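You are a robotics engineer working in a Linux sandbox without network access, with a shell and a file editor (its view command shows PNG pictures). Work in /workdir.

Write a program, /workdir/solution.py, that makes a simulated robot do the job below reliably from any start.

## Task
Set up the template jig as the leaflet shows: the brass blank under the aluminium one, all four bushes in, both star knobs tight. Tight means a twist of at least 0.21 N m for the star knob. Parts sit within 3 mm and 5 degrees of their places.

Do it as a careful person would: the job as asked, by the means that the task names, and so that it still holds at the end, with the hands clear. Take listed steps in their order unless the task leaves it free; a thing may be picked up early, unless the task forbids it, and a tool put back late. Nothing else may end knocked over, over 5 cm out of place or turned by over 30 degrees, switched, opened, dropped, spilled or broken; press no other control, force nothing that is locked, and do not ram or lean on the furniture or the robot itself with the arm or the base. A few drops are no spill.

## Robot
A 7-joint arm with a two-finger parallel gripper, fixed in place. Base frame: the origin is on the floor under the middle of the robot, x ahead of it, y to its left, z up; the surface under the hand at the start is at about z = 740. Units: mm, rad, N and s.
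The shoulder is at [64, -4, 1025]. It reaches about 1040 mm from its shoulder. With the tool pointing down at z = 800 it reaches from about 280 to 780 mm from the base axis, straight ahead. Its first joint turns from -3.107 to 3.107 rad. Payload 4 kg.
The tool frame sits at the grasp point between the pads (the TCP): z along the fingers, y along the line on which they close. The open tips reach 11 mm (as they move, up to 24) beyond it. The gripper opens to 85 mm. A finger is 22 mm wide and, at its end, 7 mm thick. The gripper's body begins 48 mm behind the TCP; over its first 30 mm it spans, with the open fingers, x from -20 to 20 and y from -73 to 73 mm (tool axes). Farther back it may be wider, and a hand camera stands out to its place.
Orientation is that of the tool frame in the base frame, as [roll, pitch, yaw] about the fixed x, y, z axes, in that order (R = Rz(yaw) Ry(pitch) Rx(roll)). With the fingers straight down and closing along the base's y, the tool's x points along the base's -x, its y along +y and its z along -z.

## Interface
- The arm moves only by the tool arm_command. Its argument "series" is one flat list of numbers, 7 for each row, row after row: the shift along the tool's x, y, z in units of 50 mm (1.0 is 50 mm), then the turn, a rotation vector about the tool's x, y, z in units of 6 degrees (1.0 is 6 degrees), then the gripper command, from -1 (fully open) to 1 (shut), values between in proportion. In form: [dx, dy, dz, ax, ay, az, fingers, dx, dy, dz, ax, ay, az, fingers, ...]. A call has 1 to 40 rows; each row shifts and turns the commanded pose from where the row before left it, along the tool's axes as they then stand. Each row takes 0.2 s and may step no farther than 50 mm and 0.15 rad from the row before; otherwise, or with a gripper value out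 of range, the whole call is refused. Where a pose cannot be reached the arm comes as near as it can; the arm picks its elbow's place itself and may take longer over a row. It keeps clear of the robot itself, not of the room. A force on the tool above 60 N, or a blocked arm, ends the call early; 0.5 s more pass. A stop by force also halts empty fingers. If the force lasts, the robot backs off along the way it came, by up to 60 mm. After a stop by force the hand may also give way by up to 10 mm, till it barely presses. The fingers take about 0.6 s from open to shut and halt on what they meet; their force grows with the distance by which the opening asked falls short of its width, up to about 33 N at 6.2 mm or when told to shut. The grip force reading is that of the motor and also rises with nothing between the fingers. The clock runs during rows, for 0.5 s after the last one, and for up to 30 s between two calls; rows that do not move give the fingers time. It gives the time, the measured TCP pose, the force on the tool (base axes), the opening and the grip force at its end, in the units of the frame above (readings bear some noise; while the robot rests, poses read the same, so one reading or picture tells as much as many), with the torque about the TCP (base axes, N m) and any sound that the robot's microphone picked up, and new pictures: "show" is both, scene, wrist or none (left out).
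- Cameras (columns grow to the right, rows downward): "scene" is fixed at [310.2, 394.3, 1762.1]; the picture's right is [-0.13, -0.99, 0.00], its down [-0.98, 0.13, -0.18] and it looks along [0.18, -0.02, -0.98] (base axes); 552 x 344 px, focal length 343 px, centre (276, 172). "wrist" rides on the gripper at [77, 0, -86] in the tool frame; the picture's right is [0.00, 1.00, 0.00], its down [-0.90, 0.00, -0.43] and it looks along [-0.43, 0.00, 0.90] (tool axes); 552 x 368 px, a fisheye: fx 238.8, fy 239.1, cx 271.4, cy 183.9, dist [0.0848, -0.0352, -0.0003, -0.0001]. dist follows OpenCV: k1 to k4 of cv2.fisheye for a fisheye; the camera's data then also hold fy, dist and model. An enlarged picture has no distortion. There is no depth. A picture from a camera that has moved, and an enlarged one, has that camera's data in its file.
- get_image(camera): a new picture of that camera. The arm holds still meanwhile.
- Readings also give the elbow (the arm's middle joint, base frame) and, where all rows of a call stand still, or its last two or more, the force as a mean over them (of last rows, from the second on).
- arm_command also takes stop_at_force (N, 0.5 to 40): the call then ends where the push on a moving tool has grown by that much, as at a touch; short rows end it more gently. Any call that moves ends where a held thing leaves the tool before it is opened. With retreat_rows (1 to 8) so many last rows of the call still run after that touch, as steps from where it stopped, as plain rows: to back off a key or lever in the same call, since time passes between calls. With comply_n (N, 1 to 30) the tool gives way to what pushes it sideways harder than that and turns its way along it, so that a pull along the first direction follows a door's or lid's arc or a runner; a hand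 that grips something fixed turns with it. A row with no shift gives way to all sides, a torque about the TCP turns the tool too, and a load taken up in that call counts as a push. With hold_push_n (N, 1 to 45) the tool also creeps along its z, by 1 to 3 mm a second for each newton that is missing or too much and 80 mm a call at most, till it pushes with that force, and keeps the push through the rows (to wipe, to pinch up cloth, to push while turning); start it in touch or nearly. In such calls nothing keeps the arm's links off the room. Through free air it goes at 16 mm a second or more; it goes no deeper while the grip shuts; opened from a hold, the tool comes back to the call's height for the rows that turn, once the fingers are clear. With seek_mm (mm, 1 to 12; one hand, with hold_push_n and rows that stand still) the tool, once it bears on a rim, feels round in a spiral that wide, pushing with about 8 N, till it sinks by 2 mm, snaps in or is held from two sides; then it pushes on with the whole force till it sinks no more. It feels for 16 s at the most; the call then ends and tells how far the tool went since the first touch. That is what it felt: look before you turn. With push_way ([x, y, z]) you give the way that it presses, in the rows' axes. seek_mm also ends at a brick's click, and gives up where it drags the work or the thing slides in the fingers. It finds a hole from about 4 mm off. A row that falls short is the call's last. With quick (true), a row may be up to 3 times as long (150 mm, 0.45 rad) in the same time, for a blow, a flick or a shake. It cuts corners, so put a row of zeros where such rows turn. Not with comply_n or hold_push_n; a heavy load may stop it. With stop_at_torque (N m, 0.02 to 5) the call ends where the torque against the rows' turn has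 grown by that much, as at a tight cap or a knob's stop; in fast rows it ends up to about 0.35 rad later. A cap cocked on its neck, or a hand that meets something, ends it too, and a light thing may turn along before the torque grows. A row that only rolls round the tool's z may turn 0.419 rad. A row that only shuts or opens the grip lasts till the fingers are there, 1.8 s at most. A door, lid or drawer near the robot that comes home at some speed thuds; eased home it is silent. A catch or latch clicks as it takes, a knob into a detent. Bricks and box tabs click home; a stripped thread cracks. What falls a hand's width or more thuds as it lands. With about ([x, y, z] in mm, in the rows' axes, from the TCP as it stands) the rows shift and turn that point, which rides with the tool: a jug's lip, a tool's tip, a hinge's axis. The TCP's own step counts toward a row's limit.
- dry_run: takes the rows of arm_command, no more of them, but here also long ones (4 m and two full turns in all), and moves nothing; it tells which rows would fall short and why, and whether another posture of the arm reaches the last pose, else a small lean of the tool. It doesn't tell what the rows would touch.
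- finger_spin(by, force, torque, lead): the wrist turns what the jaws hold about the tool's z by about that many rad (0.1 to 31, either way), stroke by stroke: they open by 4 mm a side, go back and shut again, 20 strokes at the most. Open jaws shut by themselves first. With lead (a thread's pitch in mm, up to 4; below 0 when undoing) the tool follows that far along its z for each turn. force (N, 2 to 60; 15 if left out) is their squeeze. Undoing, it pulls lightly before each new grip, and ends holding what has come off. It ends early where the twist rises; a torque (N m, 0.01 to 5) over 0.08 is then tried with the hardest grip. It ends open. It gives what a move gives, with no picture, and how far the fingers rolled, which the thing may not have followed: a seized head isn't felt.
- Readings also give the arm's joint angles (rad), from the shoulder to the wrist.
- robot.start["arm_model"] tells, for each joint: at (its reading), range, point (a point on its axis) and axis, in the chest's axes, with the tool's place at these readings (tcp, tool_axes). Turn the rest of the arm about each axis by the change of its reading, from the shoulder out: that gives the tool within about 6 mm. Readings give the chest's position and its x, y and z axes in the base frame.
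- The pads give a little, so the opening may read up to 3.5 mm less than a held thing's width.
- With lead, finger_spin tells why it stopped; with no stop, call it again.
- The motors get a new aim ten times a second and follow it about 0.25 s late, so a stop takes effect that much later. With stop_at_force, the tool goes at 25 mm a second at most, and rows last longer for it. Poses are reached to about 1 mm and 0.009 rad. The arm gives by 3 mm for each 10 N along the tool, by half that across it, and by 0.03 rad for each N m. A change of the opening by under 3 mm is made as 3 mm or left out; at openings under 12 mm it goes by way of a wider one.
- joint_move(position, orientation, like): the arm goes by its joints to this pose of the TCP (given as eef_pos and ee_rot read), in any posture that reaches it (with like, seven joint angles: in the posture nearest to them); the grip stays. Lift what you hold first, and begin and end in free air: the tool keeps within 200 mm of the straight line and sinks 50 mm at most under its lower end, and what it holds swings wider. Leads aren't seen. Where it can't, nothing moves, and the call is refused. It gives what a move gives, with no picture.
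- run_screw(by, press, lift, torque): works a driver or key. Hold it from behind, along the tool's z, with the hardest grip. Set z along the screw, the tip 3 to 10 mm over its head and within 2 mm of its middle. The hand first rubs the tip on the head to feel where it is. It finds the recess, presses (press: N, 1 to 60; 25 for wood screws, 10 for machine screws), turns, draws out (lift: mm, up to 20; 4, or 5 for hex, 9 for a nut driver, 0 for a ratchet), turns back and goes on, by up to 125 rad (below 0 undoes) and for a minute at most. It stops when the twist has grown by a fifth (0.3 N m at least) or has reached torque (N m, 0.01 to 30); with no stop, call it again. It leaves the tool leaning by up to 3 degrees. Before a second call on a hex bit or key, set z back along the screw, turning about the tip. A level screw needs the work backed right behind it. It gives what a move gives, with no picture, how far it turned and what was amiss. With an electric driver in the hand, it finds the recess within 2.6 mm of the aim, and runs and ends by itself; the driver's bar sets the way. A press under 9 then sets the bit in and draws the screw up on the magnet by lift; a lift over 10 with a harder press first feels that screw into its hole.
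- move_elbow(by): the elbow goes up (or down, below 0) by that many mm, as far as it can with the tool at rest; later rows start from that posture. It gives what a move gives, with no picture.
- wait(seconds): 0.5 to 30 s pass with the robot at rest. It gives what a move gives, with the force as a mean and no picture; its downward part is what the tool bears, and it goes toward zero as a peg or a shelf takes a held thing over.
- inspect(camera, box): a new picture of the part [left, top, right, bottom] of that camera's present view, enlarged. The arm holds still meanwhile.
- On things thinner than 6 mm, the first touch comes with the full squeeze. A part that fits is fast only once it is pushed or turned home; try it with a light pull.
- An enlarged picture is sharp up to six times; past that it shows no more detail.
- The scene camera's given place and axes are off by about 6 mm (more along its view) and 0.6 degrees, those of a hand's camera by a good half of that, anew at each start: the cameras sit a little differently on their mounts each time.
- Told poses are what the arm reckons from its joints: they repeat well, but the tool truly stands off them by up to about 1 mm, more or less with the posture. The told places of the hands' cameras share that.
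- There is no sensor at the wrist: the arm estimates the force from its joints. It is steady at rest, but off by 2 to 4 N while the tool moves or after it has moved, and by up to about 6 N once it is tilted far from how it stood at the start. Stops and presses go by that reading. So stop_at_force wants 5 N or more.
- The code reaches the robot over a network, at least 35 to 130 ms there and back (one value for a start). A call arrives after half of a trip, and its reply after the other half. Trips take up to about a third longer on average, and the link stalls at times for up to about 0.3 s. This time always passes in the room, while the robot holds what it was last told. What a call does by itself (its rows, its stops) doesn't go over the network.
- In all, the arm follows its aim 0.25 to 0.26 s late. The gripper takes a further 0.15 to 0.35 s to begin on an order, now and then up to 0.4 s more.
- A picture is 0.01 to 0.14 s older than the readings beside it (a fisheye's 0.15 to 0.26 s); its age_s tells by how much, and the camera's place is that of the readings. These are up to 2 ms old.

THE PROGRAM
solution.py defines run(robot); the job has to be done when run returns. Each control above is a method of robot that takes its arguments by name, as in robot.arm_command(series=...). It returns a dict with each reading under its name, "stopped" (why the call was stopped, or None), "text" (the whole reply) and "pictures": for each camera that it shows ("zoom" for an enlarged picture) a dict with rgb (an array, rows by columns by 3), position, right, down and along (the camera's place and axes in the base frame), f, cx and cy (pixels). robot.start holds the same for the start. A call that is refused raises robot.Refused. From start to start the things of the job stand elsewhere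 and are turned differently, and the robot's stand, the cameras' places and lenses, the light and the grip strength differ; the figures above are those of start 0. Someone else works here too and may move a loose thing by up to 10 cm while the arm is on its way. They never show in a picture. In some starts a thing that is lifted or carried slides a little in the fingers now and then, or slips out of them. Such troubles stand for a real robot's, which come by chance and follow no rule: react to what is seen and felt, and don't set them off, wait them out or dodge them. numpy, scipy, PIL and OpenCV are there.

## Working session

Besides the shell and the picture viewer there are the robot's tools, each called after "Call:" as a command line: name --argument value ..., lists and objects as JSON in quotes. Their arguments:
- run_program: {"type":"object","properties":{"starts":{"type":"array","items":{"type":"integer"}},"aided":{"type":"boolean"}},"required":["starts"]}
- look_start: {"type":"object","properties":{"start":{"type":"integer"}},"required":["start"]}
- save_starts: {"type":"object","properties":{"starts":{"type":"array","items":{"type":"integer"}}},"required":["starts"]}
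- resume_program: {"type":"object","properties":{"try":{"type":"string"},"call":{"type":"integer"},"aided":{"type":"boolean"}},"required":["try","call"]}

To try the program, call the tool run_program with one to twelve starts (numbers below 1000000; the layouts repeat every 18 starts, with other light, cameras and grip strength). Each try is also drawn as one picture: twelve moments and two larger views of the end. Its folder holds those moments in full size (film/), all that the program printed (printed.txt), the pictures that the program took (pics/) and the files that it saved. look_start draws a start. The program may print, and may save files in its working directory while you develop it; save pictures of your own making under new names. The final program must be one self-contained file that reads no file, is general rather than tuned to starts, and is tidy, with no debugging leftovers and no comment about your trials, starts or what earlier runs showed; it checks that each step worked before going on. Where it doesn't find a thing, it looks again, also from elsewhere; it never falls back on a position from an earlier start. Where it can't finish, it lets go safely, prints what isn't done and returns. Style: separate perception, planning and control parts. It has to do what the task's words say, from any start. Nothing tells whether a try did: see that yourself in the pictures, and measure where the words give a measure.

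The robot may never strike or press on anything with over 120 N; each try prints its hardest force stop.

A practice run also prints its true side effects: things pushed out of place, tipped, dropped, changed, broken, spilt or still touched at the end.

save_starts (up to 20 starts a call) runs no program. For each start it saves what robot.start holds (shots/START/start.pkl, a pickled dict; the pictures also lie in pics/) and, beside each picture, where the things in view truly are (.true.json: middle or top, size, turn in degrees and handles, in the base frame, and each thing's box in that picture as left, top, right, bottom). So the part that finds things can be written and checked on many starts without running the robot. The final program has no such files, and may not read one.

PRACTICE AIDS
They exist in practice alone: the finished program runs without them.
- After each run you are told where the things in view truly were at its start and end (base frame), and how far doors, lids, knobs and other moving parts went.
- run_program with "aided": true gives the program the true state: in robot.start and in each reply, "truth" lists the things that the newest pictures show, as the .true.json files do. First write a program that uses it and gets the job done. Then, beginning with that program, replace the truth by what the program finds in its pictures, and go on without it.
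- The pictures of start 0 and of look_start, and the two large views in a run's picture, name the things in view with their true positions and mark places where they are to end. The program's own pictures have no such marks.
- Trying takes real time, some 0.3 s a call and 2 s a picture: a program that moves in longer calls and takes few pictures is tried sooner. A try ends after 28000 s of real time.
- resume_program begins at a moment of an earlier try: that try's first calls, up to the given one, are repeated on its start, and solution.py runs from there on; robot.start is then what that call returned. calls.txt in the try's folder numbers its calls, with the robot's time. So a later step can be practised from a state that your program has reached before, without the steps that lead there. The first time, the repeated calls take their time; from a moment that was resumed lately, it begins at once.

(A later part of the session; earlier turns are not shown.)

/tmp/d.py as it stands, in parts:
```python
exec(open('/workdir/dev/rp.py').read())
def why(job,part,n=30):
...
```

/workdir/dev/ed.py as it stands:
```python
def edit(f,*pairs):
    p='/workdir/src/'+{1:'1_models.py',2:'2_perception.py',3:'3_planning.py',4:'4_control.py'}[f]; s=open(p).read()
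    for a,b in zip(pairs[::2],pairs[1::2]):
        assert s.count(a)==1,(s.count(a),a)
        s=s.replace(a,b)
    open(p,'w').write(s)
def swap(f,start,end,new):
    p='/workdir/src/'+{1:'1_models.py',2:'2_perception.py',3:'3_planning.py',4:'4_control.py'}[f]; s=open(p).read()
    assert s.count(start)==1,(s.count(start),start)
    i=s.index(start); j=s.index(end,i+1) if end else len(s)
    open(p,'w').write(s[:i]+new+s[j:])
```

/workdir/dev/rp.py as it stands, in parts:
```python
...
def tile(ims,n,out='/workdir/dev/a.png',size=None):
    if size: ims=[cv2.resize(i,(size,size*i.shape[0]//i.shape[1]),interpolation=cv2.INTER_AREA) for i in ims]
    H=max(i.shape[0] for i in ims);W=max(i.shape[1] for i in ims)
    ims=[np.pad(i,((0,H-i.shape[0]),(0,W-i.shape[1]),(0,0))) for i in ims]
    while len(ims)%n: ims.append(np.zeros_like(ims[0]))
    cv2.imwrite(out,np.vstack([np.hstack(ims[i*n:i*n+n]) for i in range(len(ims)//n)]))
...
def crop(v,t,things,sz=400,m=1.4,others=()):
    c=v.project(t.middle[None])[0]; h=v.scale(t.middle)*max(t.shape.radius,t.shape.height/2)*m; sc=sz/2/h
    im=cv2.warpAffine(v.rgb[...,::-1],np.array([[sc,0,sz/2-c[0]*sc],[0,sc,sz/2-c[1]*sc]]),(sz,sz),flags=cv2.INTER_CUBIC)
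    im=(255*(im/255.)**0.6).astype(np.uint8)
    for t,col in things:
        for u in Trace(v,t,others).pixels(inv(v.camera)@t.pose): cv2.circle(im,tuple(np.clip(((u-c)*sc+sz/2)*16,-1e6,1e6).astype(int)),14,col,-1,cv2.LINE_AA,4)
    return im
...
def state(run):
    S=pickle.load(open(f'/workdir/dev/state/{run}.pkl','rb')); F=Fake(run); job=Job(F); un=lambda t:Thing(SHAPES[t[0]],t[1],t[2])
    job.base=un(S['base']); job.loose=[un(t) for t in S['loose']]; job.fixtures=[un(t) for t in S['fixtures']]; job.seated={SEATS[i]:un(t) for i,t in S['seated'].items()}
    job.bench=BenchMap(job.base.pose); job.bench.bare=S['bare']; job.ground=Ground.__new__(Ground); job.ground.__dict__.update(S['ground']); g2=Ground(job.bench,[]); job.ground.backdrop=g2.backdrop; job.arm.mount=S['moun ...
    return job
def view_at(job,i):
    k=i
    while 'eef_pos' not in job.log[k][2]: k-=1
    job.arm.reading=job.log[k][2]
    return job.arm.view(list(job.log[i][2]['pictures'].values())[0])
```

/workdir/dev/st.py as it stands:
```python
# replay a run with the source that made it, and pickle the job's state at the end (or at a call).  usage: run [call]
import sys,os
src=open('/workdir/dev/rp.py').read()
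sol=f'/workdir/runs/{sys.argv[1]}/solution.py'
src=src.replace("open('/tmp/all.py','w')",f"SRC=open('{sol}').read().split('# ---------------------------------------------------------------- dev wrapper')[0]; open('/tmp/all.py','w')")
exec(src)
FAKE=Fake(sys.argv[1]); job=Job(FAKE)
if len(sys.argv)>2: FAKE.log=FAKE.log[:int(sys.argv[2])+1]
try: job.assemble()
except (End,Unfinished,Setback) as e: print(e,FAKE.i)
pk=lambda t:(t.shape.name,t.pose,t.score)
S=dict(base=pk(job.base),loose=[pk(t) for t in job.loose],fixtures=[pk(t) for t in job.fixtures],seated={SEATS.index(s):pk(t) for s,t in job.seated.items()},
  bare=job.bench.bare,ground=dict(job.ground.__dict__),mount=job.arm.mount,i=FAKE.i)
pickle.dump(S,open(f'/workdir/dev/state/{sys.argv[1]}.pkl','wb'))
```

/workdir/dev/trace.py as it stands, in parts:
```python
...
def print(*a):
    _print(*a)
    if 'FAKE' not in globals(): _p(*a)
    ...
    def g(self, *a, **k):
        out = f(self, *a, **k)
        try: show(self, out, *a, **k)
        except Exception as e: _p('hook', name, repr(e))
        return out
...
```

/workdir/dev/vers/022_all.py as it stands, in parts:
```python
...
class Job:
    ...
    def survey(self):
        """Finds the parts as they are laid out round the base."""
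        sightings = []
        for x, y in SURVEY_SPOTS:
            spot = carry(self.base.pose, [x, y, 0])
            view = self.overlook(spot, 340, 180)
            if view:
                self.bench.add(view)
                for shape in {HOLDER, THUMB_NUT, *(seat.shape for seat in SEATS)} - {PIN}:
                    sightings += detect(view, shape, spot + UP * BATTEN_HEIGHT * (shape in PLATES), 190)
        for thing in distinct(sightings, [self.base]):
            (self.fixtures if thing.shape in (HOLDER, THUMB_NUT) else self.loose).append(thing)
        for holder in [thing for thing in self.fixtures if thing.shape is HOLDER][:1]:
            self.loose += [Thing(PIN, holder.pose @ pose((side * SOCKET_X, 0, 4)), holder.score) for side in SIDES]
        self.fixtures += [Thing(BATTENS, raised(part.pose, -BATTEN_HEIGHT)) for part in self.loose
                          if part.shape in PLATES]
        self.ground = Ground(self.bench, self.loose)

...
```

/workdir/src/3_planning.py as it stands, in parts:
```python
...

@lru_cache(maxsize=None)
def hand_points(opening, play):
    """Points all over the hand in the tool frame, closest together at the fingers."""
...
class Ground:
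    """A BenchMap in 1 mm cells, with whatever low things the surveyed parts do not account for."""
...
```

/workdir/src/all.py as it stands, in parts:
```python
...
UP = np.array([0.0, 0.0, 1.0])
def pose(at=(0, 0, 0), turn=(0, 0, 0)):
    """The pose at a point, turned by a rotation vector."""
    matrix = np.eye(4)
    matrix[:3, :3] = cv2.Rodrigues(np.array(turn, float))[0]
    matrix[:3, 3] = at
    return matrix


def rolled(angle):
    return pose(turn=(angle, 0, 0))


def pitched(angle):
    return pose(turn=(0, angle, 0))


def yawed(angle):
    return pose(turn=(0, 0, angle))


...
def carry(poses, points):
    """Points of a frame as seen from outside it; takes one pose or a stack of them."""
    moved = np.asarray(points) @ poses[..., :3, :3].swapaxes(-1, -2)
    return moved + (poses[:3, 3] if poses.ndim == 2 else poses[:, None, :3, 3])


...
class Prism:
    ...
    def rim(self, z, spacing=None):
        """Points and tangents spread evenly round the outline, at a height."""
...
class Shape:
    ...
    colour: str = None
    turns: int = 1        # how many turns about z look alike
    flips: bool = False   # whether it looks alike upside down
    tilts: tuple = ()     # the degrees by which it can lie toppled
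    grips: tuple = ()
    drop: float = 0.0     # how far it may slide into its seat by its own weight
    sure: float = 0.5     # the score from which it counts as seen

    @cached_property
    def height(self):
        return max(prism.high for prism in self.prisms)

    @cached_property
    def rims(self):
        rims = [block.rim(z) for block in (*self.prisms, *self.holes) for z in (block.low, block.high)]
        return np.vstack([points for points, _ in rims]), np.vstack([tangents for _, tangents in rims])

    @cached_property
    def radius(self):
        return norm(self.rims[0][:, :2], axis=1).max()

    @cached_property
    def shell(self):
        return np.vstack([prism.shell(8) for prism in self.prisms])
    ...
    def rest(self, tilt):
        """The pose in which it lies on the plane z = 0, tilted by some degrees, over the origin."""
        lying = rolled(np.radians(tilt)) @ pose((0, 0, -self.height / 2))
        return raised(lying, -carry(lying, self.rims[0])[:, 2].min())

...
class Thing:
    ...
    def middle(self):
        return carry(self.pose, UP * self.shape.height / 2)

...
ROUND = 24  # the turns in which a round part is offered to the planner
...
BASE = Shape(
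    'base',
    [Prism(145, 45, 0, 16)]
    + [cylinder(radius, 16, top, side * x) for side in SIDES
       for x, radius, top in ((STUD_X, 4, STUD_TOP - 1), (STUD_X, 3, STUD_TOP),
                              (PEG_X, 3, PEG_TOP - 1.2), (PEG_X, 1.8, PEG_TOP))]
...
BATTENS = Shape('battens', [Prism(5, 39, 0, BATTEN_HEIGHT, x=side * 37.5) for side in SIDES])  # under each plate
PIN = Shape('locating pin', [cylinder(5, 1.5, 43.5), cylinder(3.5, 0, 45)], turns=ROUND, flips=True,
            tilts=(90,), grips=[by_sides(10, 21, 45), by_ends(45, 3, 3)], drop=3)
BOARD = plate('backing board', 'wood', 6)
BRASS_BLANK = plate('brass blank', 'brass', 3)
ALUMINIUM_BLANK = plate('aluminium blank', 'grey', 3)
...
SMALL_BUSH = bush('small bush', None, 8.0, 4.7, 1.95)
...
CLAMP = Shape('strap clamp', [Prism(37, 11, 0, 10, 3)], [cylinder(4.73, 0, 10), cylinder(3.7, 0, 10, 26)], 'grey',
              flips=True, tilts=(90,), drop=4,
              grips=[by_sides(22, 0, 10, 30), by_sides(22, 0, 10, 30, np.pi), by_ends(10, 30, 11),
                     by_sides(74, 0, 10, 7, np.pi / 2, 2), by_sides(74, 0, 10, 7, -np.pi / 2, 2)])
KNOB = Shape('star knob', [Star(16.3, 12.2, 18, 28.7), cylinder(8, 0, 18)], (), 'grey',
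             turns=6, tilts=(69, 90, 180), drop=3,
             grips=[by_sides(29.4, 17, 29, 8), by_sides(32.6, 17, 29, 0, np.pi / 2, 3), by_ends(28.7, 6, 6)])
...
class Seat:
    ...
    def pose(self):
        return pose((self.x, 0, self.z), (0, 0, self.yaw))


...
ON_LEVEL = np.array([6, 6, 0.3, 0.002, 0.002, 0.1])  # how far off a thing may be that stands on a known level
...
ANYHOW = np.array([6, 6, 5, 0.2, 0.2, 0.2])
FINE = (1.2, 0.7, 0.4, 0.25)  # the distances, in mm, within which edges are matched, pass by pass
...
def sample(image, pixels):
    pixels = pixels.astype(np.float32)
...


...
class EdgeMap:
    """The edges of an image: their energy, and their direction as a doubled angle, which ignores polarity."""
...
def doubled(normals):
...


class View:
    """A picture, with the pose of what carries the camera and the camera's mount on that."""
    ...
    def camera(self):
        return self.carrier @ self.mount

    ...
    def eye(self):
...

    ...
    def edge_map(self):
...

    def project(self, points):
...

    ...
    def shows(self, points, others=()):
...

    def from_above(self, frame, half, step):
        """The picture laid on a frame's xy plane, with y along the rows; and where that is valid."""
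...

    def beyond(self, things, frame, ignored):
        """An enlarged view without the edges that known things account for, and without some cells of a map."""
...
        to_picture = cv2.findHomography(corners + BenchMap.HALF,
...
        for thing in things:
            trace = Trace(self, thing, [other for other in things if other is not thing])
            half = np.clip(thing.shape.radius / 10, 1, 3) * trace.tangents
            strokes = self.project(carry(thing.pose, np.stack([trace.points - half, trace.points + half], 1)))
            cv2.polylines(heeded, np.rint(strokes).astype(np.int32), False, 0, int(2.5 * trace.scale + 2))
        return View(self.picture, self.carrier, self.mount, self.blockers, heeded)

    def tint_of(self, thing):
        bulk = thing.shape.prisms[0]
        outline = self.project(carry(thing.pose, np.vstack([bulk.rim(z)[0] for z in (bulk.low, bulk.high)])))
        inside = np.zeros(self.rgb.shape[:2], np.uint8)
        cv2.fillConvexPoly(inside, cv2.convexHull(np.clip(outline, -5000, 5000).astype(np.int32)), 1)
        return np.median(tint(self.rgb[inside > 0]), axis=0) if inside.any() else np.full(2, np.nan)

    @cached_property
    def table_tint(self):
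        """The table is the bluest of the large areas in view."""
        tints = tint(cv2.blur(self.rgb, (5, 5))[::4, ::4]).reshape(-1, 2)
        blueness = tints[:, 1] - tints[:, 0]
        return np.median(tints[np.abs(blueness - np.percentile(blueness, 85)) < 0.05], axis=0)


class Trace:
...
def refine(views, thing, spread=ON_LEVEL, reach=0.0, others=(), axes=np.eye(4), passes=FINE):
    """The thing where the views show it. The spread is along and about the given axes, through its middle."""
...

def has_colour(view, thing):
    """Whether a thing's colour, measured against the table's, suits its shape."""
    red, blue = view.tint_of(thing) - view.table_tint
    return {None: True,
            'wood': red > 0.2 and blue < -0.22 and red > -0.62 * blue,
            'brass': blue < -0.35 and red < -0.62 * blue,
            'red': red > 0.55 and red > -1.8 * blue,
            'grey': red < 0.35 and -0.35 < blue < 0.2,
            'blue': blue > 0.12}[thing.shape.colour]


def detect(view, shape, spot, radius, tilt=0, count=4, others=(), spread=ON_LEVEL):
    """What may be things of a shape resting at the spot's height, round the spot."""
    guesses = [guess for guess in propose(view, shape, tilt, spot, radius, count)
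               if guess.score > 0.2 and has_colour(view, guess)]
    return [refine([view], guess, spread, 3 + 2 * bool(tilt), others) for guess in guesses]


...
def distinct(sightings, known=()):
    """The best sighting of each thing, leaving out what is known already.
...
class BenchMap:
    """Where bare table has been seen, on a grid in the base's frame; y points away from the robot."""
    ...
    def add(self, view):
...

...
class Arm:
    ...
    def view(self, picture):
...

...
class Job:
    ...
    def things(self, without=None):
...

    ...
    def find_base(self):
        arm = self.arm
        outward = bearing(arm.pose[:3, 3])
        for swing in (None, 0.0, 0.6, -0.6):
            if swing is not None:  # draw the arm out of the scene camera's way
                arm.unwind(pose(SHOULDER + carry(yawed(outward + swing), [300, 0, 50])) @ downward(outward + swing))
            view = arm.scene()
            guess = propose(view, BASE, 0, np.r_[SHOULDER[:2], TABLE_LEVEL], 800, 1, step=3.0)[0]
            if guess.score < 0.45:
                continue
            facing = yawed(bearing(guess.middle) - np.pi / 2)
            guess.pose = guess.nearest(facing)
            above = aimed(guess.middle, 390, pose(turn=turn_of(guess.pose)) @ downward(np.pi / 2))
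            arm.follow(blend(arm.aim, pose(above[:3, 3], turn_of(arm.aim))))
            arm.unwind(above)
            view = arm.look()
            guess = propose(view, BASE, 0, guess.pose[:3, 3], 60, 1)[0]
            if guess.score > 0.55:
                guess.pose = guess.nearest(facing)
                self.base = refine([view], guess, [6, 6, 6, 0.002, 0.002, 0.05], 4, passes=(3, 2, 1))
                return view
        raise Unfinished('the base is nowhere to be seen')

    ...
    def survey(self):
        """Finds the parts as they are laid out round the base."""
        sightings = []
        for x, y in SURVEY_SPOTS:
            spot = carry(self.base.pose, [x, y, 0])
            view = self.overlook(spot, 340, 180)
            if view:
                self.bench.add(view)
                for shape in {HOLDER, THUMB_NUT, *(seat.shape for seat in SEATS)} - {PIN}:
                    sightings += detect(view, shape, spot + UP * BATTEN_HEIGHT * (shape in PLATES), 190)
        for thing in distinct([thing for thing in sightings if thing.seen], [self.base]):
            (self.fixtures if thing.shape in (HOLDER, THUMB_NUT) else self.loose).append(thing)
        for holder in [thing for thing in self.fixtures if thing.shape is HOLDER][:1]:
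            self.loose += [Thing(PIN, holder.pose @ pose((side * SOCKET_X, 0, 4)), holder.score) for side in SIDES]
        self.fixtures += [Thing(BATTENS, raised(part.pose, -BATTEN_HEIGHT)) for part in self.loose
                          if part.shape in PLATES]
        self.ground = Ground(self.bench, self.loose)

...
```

View /workdir/dev/a.png

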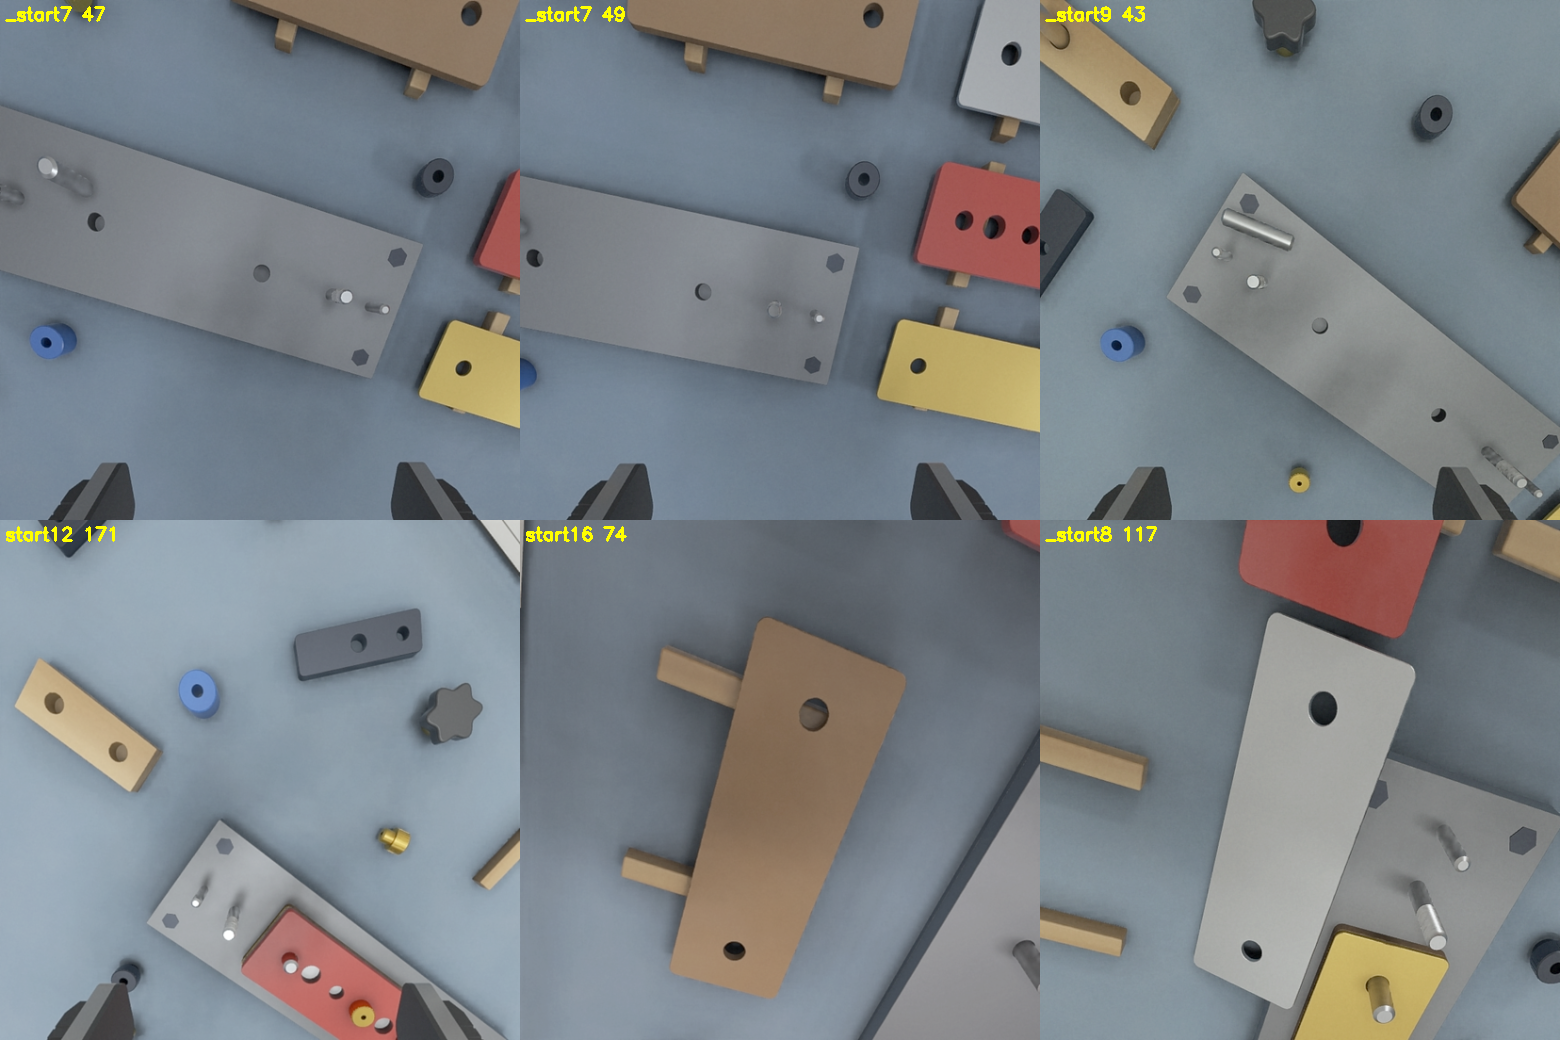

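```bash
cd /workdir; cat > /tmp/e.py <<'E'
exec(open('/workdir/dev/ed.py').read())
swap(2,'    def beyond(self, things','    def tint_of','''    def beyond(self, things, frame, ignored):
        """An enlarged view without what known things account for, and without some cells of a bench map.

        Of broad things only the edges are left out, since a part may lie on top of them.
        """
        corners = np.float32(list(product((-40, 40), repeat=2))) + carry(inv(frame), self.eye)[:2]
        to_picture = cv2.findHomography(corners + BenchMap.HALF,
                                        self.project(carry(frame, np.c_[corners, np.zeros(4)])))[0]
        heeded = 1 - cv2.warpPerspective(ignored.astype(np.uint8), to_picture, self.rgb.shape[1::-1])
        for thing in (*things, *self.blockers):
            width = int(self.scale(thing.middle) * (10 if thing.shape is BATTENS else 3)) + 2
            for block in (*thing.shape.prisms, *thing.shape.holes):
                rims = carry(thing.pose, [block.rim(z, 2)[0] for z in (block.low, block.high)])
                if carry(inv(self.camera), rims)[..., 2].min() > 25:
                    rims = np.rint(self.project(rims)).astype(np.int32)
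                    hull = cv2.convexHull(np.vstack(rims))
                    cv2.polylines(heeded, [*rims, hull], True, 0, width)
                    if block.half[:2].min() < 12 or thing in self.blockers:
                        cv2.fillConvexPoly(heeded, hull, 0)
        return View(self.picture, self.carrier, self.mount, self.blockers, heeded)

    def on_level(self, pixel, level):
        """The point at a height that a pixel of an enlarged picture shows."""
        slope = (np.asarray(pixel) - [self.picture['cx'], self.picture['cy']]) / self.picture['f']
        ray = self.camera[:3, :3] @ [*slope, 1]
        return self.eye + ray * (level - self.eye[2]) / ray[2]

''')
edit(2,'''def has_colour(view, thing):''','''def novelties(view, shape, spot, count):
    """The points, at the spot's height, round which a view shows the most edges within a shape's size."""
    edges, scale = view.edge_map, view.scale(spot)
    strength = np.clip(edges.tensor[..., 2] / edges.grain / 6 - 0.3, 0, 1)
    size = int((shape.span + 5) * scale)
    dome = np.maximum(1 - (np.hypot(*np.mgrid[-size:size + 1, -size:size + 1]) / size) ** 4, 0)
    length = cv2.filter2D(strength, -1, dome, borderType=cv2.BORDER_CONSTANT) / (3 * scale)  # of edge, in mm
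    found = []
    while len(found) < count and length.max() > 0.6 * shape.span:
        pixel = cv2.minMaxLoc(length)[3]
        found.append((view.on_level(pixel, spot[2]),length.max()))
        cv2.circle(length, pixel, int(1.5 * size), 0.0, -1)
    return found


def has_colour(view, thing):''')
edit(1,'''    @cached_property
    def shell(self):
''','''    @cached_property
    def span(self):
        """How far it reaches from its middle."""
        return norm(self.rims[0] - UP * self.height / 2, axis=1).max()

    @cached_property
    def shell(self):
''')
E
python3 /tmp/e.py
(for a in "023_start7 46" "023_start9 42" "023_start12 170" "023_start13 43"; do python3 dev/st.py $a; done) >/dev/null & (for a in "023_start15 107" "023_start16 71" "023_start8 114" "023_start17 89"; do python3 dev/st.py $a; done) > /dev/null; wait
cat > /tmp/t.py <<'E'
exec(open('/tmp/d.py').read())
ims=[]
for r,i,shape in (('023_start7',47,PIN),('023_start7',51,PIN),('023_start9',43,PIN),('023_start12',171,SMALL_BUSH),('023_start13',44,PIN),('023_start15',108,BRASS_BLANK),('023_start16',72,BOARD),('023_start8',115,ALUMINIUM_BLANK),('022_start10',212,CLAMP)):
    job=state(r); v0=view_at(job,i); t0=time.time(); view=v0.beyond(job.things(),job.ground.frame,job.ground.walls|~job.ground.table)
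    spot=view.on_level((276,276),750); N=novelties(view,shape,spot,3)
    print(r,round(time.time()-t0,2),[(p[:2].round().tolist(),round(float(l))) for p,l in N])
    im=view.rgb[...,::-1].copy(); im[view.heeded==0]//=2; e=view.edge_map; im[np.clip(e.tensor[..., 2] / e.grain / 6 - 0.3, 0, 1)>.3]=(0,0,255)
    for k,(p,l) in enumerate(N): cv2.circle(im,tuple(view.project(p[None])[0].astype(int).tolist()),int(shape.span*view.scale(p)),(0,255,0),3-k)
    ims.append(im)
tile(ims,3,size=420)
E
python3 /tmp/t.py
```

```text
023_start7 0.05 [([188.0, -626.0], 175), ([250.0, -626.0], 143), ([73.0, -527.0], 114)]
023_start7 0.05 [([259.0, -635.0], 141), ([370.0, -551.0], 85), ([384.0, -375.0], 85)]
023_start9 0.05 [([634.0, 260.0], 100), ([495.0, 87.0], 85), ([532.0, 464.0], 75)]
023_start12 0.05 [([605.0, 305.0], 260), ([664.0, 338.0], 120), ([417.0, 395.0], 73)]
023_start13 0.05 [([411.0, 315.0], 138), ([541.0, 419.0], 131), ([641.0, 428.0], 130)]
023_start15 0.05 [([240.0, -411.0], 914), ([373.0, -400.0], 188), ([94.0, -424.0], 166)]
023_start16 0.05 [([614.0, 214.0], 893), ([586.0, 85.0], 626), ([593.0, 329.0], 424)]
023_start8 0.05 [([173.0, -519.0], 543), ([294.0, -520.0], 432), ([405.0, -477.0], 161)]
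022_start10 0.05 [([571.0, 291.0], 632), ([555.0, 227.0], 267), ([641.0, 392.0], 225)]
```

View /workdir/dev/a.png

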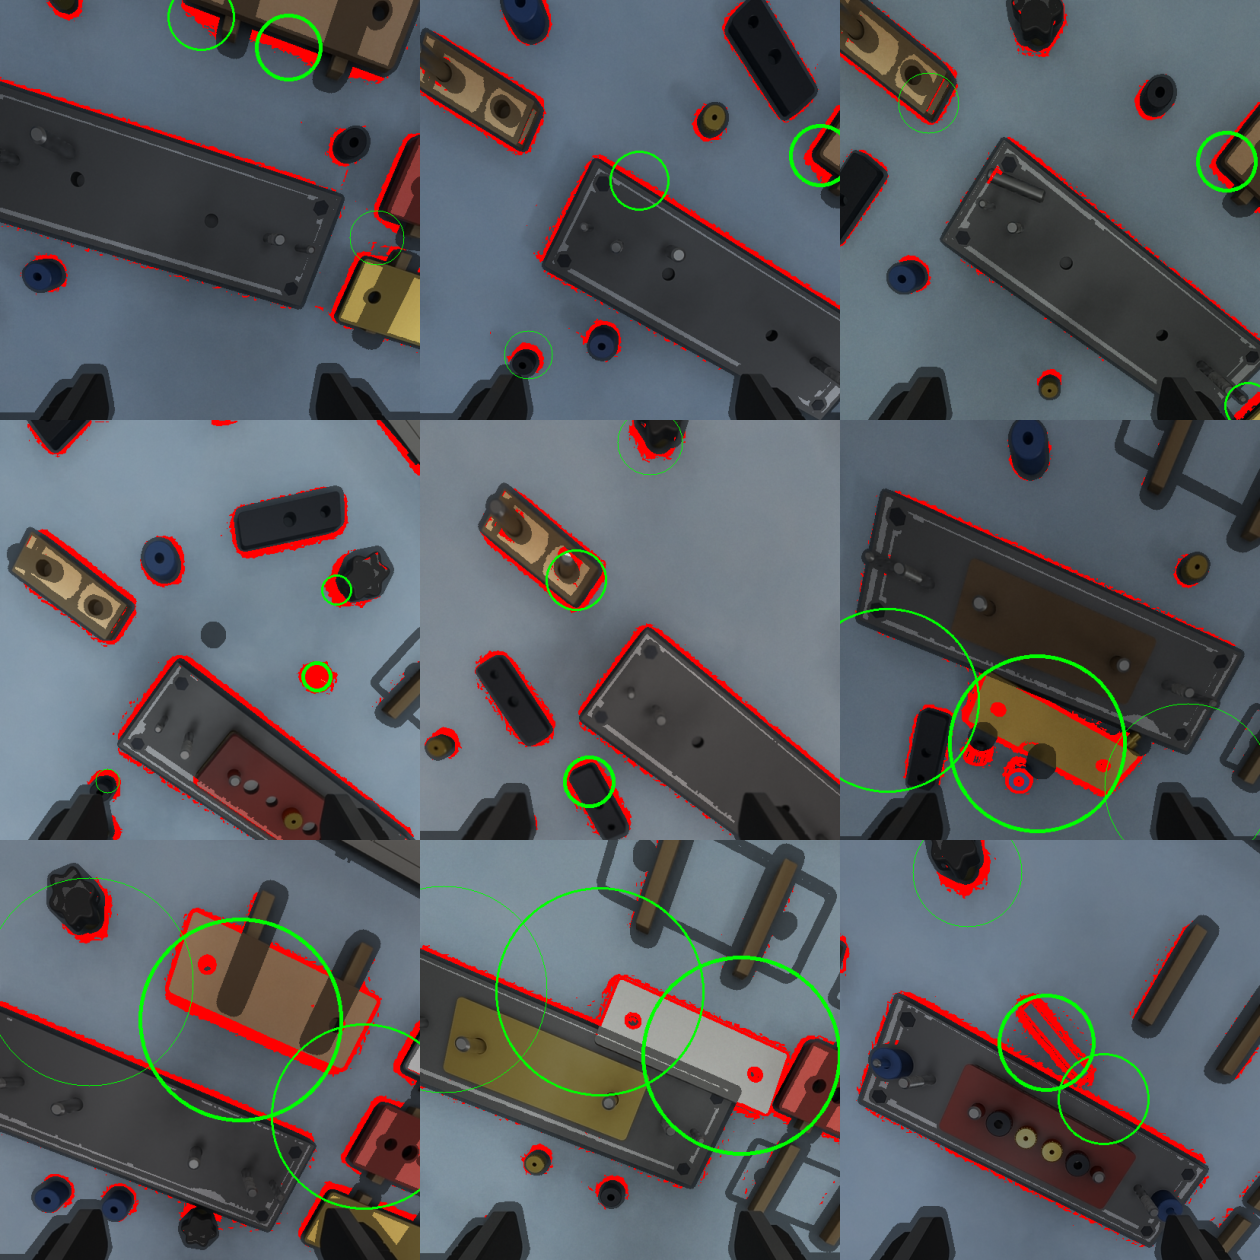

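```bash
cd /workdir; cat > /tmp/t.py <<'E'
exec(open('/tmp/d.py').read())
for r in ('023_start8','023_start15'):
    job=state(r); print([(t.shape.name[:9],t.middle.round().tolist(),round(t.score,2)) for t in job.things() if t.shape.radius>45])
E
python3 /tmp/t.py
```

```text
[('base', [310.0, -450.0, 772.0], 0.66), ('battens', [56.0, -435.0, 746.0], 0.0), ('battens', [56.0, -607.0, 746.0], 0.0), ('battens', [55.0, -521.0, 746.0], 0.0), ('battens', [240.0, -606.0, 746.0], 0.0), ('brass bla', [56.0, -435.0, 753.0], 0.86), ('aluminium', [56.0, -607.0, 754.0], 0.95), ('drill tem', [55.0, -521.0, 756.0], 0.89), ('backing b', [240.0, -606.0, 755.0], 0.88)]
[('base', [260.0, -501.0, 771.0], 0.62), ('battens', [6.0, -486.0, 746.0], 0.0), ('battens', [6.0, -661.0, 746.0], 0.0), ('battens', [190.0, -657.0, 746.0], 0.0), ('battens', [6.0, -572.0, 746.0], 0.0), ('brass bla', [6.0, -486.0, 753.0], 0.84), ('aluminium', [6.0, -661.0, 754.0], 0.93), ('backing b', [190.0, -657.0, 755.0], 0.85), ('drill tem', [6.0, -572.0, 756.0], 0.8)]
```

```bash
cd /workdir; python3 - <<'E'
for f in ('dev/st.py','dev/tp9.py'):
    s=open(f).read()
    s=s.replace("exec(src)\n","exec(src)\n_S=open(sol).read()\nif '# fault injection' in _S: _p=lambda *a:None; exec(_S[_S.index('# fault injection'):])\n")
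    open(f,'w').write(s)
s=open('dev/rp.py').read()
s=s.replace("job.ground.backdrop=g2.backdrop;","job.ground.backdrop=g2.backdrop; job.ground.table|=Ground(job.bench,[job.base,*job.fixtures]).table;")
open('dev/rp.py','w').write(s)
E
(for a in "023_start12 170" "023_start15 107"; do python3 dev/st.py $a; done) | grep ended & (for a in  "023_start16 71" "023_start8 114" "023_start17 89"; do python3 dev/st.py $a; done) | grep ended; wait
cat > /tmp/e.py <<'E'
exec(open('/workdir/dev/ed.py').read())
edit(2,'''    edges, scale = view.edge_map, view.scale(spot)
    strength = np.clip(edges.tensor[..., 2] / edges.grain / 6 - 0.3, 0, 1)
''','''    scale, image = view.scale(spot), np.sqrt(view.rgb.astype(np.float32) + 10)
    sharp = norm(cv2.GaussianBlur(image, (0, 0), 1) - cv2.GaussianBlur(image, (0, 0), 2), axis=2)  # shadows are soft
    strength = np.clip(sharp / SHARP - 1, 0, 1) * view.heeded
''','FINE = ','SHARP = 0.12\nFINE = ')
edit(4,'self.ground = Ground(self.bench, self.loose)','self.ground = Ground(self.bench, self.things())')
E
python3 /tmp/e.py
cat > /tmp/t.py <<'E'
exec(open('/tmp/d.py').read())
ims=[]
for r,i,shape in (('023_start7',47,PIN),('023_start7',51,PIN),('023_start9',43,PIN),('023_start12',171,SMALL_BUSH),('023_start13',44,PIN),('023_start15',108,BRASS_BLANK),('023_start16',72,BOARD),('023_start8',115,ALUMINIUM_BLANK),('022_start10',212,CLAMP)):
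    job=state(r); v0=view_at(job,i); t0=time.time(); view=v0.beyond(job.things(),job.ground.frame,job.ground.walls|~job.ground.table)
    spot=view.on_level((276,276),750); N=novelties(view,shape,spot,3)
    image=np.sqrt(view.rgb.astype(np.float32) + 10); sharp = norm(cv2.GaussianBlur(image, (0, 0), 1) - cv2.GaussianBlur(image, (0, 0), 2), axis=2)
    print(r,np.median(sharp).round(3),[(p[:2].round().tolist(),round(float(l))) for p,l in N])
    im=view.rgb[...,::-1].copy(); im[view.heeded==0]//=2; im[(sharp/SHARP>1.3)&(view.heeded>0)]=(0,0,255)
    for k,(p,l) in enumerate(N): cv2.circle(im,tuple(view.project(p[None])[0].astype(int).tolist()),int(shape.span*view.scale(p)),(0,255,0),3-k)
    ims.append(im)
tile(ims,3,size=400)
E
python3 /tmp/t.py
```

```text
log ended 171
log ended 108
log ended 72
log ended 115
log ended 90
023_start7 0.024 [([340.0, -521.0], 118), ([81.0, -483.0], 74), ([84.0, -573.0], 68)]
023_start7 0.024 [([315.0, -515.0], 95), ([269.0, -649.0], 52), ([462.0, -539.0], 17)]
023_start9 0.032 [([524.0, 378.0], 243), ([494.0, 87.0], 74), ([649.0, 269.0], 63)]
023_start12 0.019 [([606.0, 303.0], 182), ([754.0, 366.0], 49), ([419.0, 396.0], 22)]
023_start13 0.021 [([539.0, 434.0], 45), ([366.0, 440.0], 25), ([527.0, 477.0], 20)]
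023_start15 0.03 [([234.0, -414.0], 866), ([88.0, -427.0], 128), ([368.0, -403.0], 114)]
023_start16 0.022 [([636.0, 225.0], 614), ([614.0, 101.0], 456), ([479.0, 61.0], 133)]
023_start8 0.027 [([212.0, -512.0], 723), ([79.0, -515.0], 237), ([331.0, -509.0], 211)]
022_start10 0.018 [([572.0, 287.0], 257), ([550.0, 225.0], 67), ([597.0, 340.0], 57)]
```

View /workdir/dev/a.png

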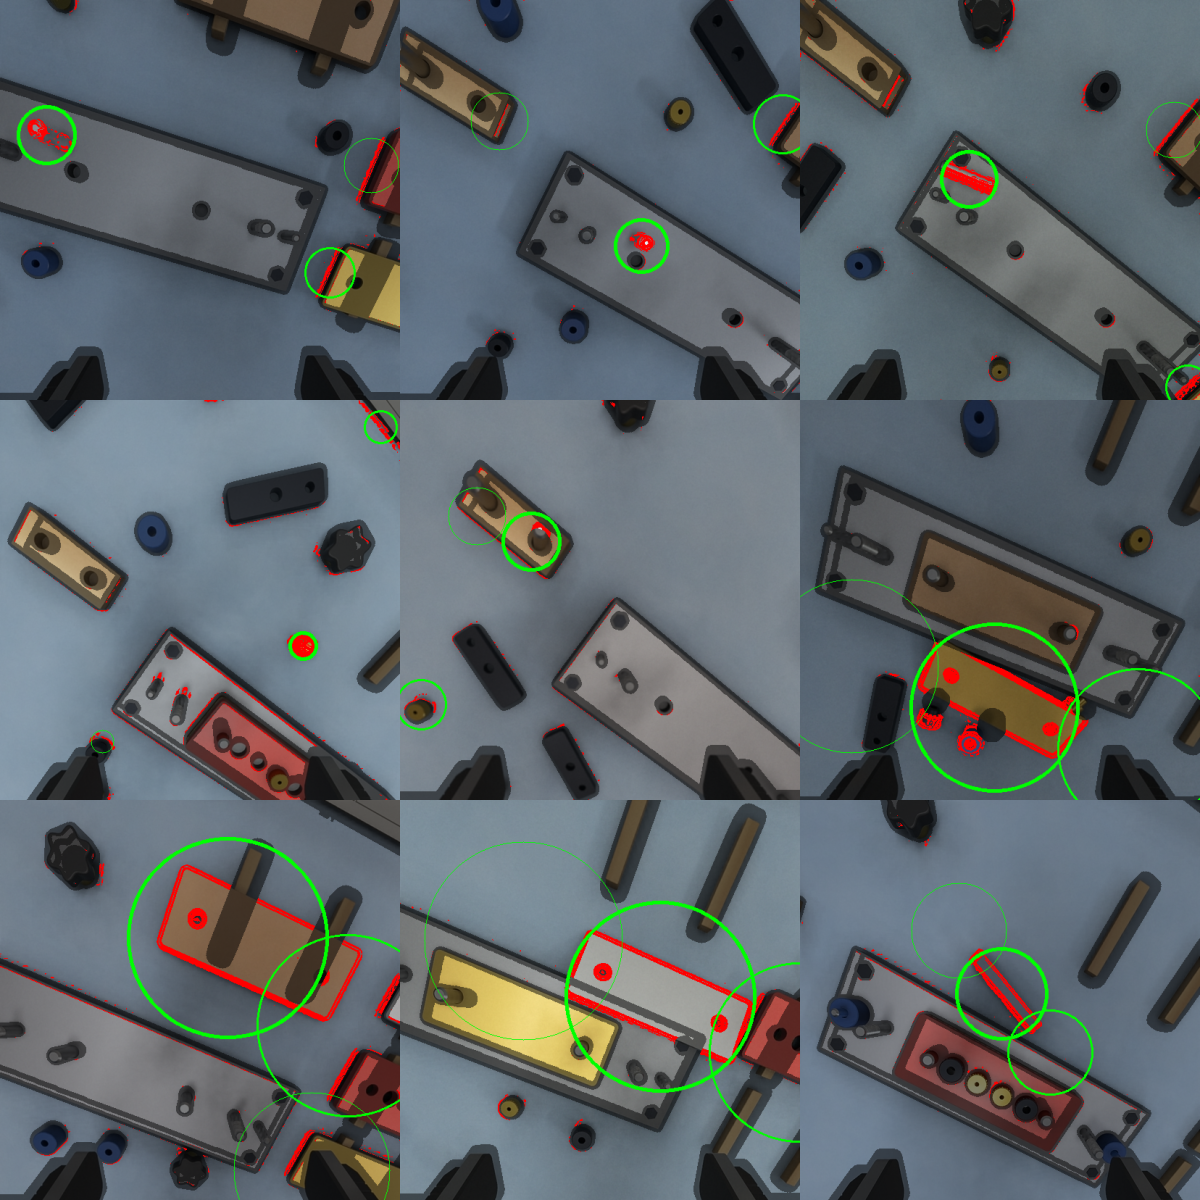

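```bash
cd /workdir; cat > /tmp/e.py <<'E'
exec(open('/workdir/dev/ed.py').read())
swap(2,'@lru_cache(maxsize=None)\ndef stencils','def novelties','''def stencil(cells, normals, half):
    """An image of edge points, given in cells from its middle, for matching with an EdgeMap's field."""
    cells = np.clip(np.rint(cells).astype(int) + half, 0, 2 * half)
    image = np.zeros((2 * half + 1, 2 * half + 1, 2), np.float32)
    np.add.at(image, (cells[:, 1], cells[:, 0]), doubled(normals) / len(cells))
    return image


def propose(view, shape, spot, radius, count, step=None):
    """The likeliest places of a shape that stands upright at the spot's height, within a square round the spot."""
    step = step or (1.0 if shape.radius < 40 else 2.0)
    level, half, reach = shape.prisms[0].high, int(shape.radius / step) + 2, int(np.ceil(radius / step))
    points, tangents = shape.edges(UP * 1e5)
    top = np.abs(points[:, 2] - level) < 2
    count_of_turns = 1 if shape.turns == ROUND else int(2 * np.pi / shape.turns * shape.radius / (2.5 * step)) + 1
    turns = [yawed(2 * np.pi / shape.turns * i / count_of_turns) for i in range(count_of_turns)]
    field = EdgeMap(*view.from_above(pose(spot + UP * level), (reach + half) * step, step)).field
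    scores = np.array([cv2.matchTemplate(field, stencil(carry(turn, points[top])[:, :2] / step,
                                                        carry(turn @ yawed(np.pi / 2), tangents[top]), half),
                                         cv2.TM_CCORR) for turn in turns])
    best, found = scores.max(0), []
    for _ in range(count):
        _, score, _, (column, row) = cv2.minMaxLoc(best)
        place = pose(spot + step * np.array([column - reach, row - reach, 0]))
        found.append(Thing(shape, place @ turns[scores[:, row, column].argmax()], score))
        cv2.circle(best, (column, row), int(shape.prisms[0].half[:2].min() / step), -1.0, -1)
    return found


@lru_cache(maxsize=None)
def attitudes(shape):
    """Poses about the shape's middle that cover every way in which it may come to rest."""
    headings = np.arange(0, np.pi if shape.turns == 2 else 2 * np.pi, min(5 / shape.span, 0.3))
    if shape.turns > 2:
        pitches, rolls = [0], range(0, 91 if shape.flips else 181, 15)
    else:
        pitches, rolls = range(-20, 21, 10), [*range(-45, 46, 15), *[-70, 70, 90] * bool(shape.tilts)]
    spins = (0, 20, 40) if shape is KNOB else [0]
    return [yawed(heading) @ pitched(pitch) @ rolled(roll) @ yawed(spin) @ pose(-UP * shape.height / 2)
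            for heading, (pitch, roll, spin) in product(headings, np.radians(list(product(pitches, rolls, spins))))
            if shape.turns < ROUND or roll % np.pi or not heading]


def glimpse(views, shape, spot, reach):
    """For each attitude of a shape, the place near a spot at which the views show it best; the likeliest first."""
    step = max(shape.span / 30, 1.0)
    line = np.arange(-reach, reach + 1, step)
    places = spot + np.stack(np.meshgrid(line, line, line), -1).reshape(-1, 3)
    half, leeway = int(1.2 * shape.span / step), int(1.8 * reach / step)
    crops = []
    for view in views:
        cell, middle, size = step * view.scale(spot), view.project(spot), 2 * (half + leeway) + 1
        pixels = middle + cell * (np.moveaxis(np.mgrid[:size, :size][::-1], 0, -1) - half - leeway)
        field = sample(cv2.GaussianBlur(view.edge_map.field, (0, 0), cell), pixels)
        shifts = np.clip(np.rint((view.project(places) - middle) / cell).astype(int) + leeway, 0, 2 * leeway)
        crops.append((view, cell, middle, field, shifts @ [1, 2 * leeway + 1]))
    found = []
    for attitude in attitudes(shape):
        thing, scores = Thing(shape, pose(spot) @ attitude), 0
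        for view, cell, middle, field, shifts in crops:
            points, tangents = shape.edges(carry(inv(thing.pose), view.eye))
            start, ahead = (view.project(carry(thing.pose, at)) for at in (points, points + 0.01 * tangents))
            normals = (ahead - start)[:, ::-1] * [-1, 1] / (norm(ahead - start, axis=1, keepdims=True) + 1e-9)
            fit = cv2.matchTemplate(field, stencil((start - middle) / cell, normals, half), cv2.TM_CCORR)
            scores = scores + fit.ravel()[shifts] / len(views)
        found.append(Thing(shape, pose(places[scores.argmax()]) @ attitude, scores.max()))
    return sorted(found, key=lambda thing: -thing.score)


''')
edit(2,'''def detect(view, shape, spot, radius, tilt=0, count=4, others=(), spread=ON_LEVEL):
    """What may be things of a shape resting at the spot's height, round the spot."""
    guesses = [guess for guess in propose(view, shape, tilt, spot, radius, count)
               if guess.score > 0.2 and has_colour(view, guess)]
    return [refine([view], guess, spread, 3 + 2 * bool(tilt), others) for guess in guesses]
''','''def detect(view, shape, spot, radius):
    """The things of a shape that a view shows standing upright at the spot's height, round the spot."""
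    found = [refine([view], guess, ON_LEVEL, 3) for guess in propose(view, shape, spot, radius, 4)
             if guess.score > 0.2 and has_colour(view, guess)]
    return [thing for thing in found if thing.seen]
''','found.append((view.on_level(pixel, spot[2]),length.max()))','found.append(view.on_level(pixel, spot[2]))')
edit(4,'distinct([thing for thing in sightings if thing.seen], [self.base])','distinct(sightings, [self.base])','propose(view, BASE, 0, np.r_','propose(view, BASE, np.r_','propose(view, BASE, 0, guess','propose(view, BASE, guess')
E
python3 /tmp/e.py
cat > /tmp/t.py <<'E'
exec(open('/tmp/d.py').read())
ims=[]
for r,ii,shape,spot in (('023_start12',(183,185),SMALL_BUSH,(606,303,750)),('023_start13',(46,48),PIN,(539,434,770)),('023_start15',(110,112),BRASS_BLANK,(234,-414,750)),('023_start16',(74,76),BOARD,(636,225,750)),('023_start8',(117,119),ALUMINIUM_BLANK,(212,-512,750)),('023_start15',(45,47),PIN,(420,-530,750))):
    job=state(r); V=[view_at(job,i) for i in ii]; t0=time.time(); M=[v.beyond(job.things(),job.ground.frame,job.ground.walls|~job.ground.table) for v in V]
    G=glimpse(M,shape,np.array(spot,float),18+shape.span/4); t1=time.time()
    R=[refine(V,g,ANYHOW,0,job.things(),passes=(3,2,*FINE)) for g in G[:10]]
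    f=lambda g:(g.middle.round().tolist(),round(np.degrees(g.tilt)),round(float(g.score),2))
    b=max(R,key=lambda t:t.score)
    print(r,len(G),round(t1-t0,1),round(time.time()-t1,1),f(G[0]),'->',f(b),[round(t.score,2) for t in R],'each',[round(refine([v],b,[1,1,1,.002,.002,.002],0,job.things()).score,2) for v in V],'masked',round(refine(M,b,[.01]*3+[1e-4]*3,0,job.things()).score,2))
    ims+=[crop(v,b,[(b,(0,255,0))],sz=330,m=1.3) for v in V]
tile(ims,4)
E
python3 /tmp/t.py
```

```text
023_start12 233 1.0 0.5 ([607.0, 303.0, 750.0], 90, 0.22) -> ([611.0, 305.0, 753.0], 91, 0.39) [0.33, 0.39, 0.36, 0.34, 0.35, 0.35, 0.36, 0.37, 0.37, 0.34] each [0.37, 0.41] masked 0.39
023_start13 175 0.8 0.4 ([539.0, 431.0, 767.0], 30, 0.06) -> ([543.0, 426.0, 768.0], 12, 0.75) [0.71, 0.24, 0.17, 0.12, 0.15, 0.14, 0.72, 0.75, 0.24, 0.21] each [0.77, 0.73] masked 0.2
023_start15 1750 5.7 0.4 ([228.0, -423.0, 746.0], 0, 0.16) -> ([230.0, -422.0, 750.0], 17, 0.8) [0.75, 0.76, 0.75, 0.8, 0.75, 0.8, 0.75, 0.79, 0.75, 0.34] each [0.75, 0.9] masked 0.67
023_start16 1750 5.6 0.3 ([640.0, 190.0, 736.0], 20, 0.19) -> ([637.0, 198.0, 755.0], 1, 0.56) [0.28, 0.47, 0.26, 0.55, 0.25, 0.27, 0.25, 0.34, 0.24, 0.56] each [0.87, 0.83] masked 0.49
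023_start8 1750 5.3 0.3 ([211.0, -510.0, 749.0], 15, 0.23) -> ([210.0, -510.0, 752.0], 22, 0.79) [0.77, 0.71, 0.62, 0.51, 0.79, 0.64, 0.72, 0.76, 0.42, 0.78] each [0.8, 0.78] masked 0.66
023_start15 175 0.8 0.4 ([419.0, -537.0, 755.0], 45, 0.2) -> ([417.0, -536.0, 755.0], 60, 0.71) [0.5, 0.71, 0.32, 0.29, 0.26, 0.35, 0.34, 0.24, 0.23, 0.3] each [0.76, 0.66] masked 0.49
```

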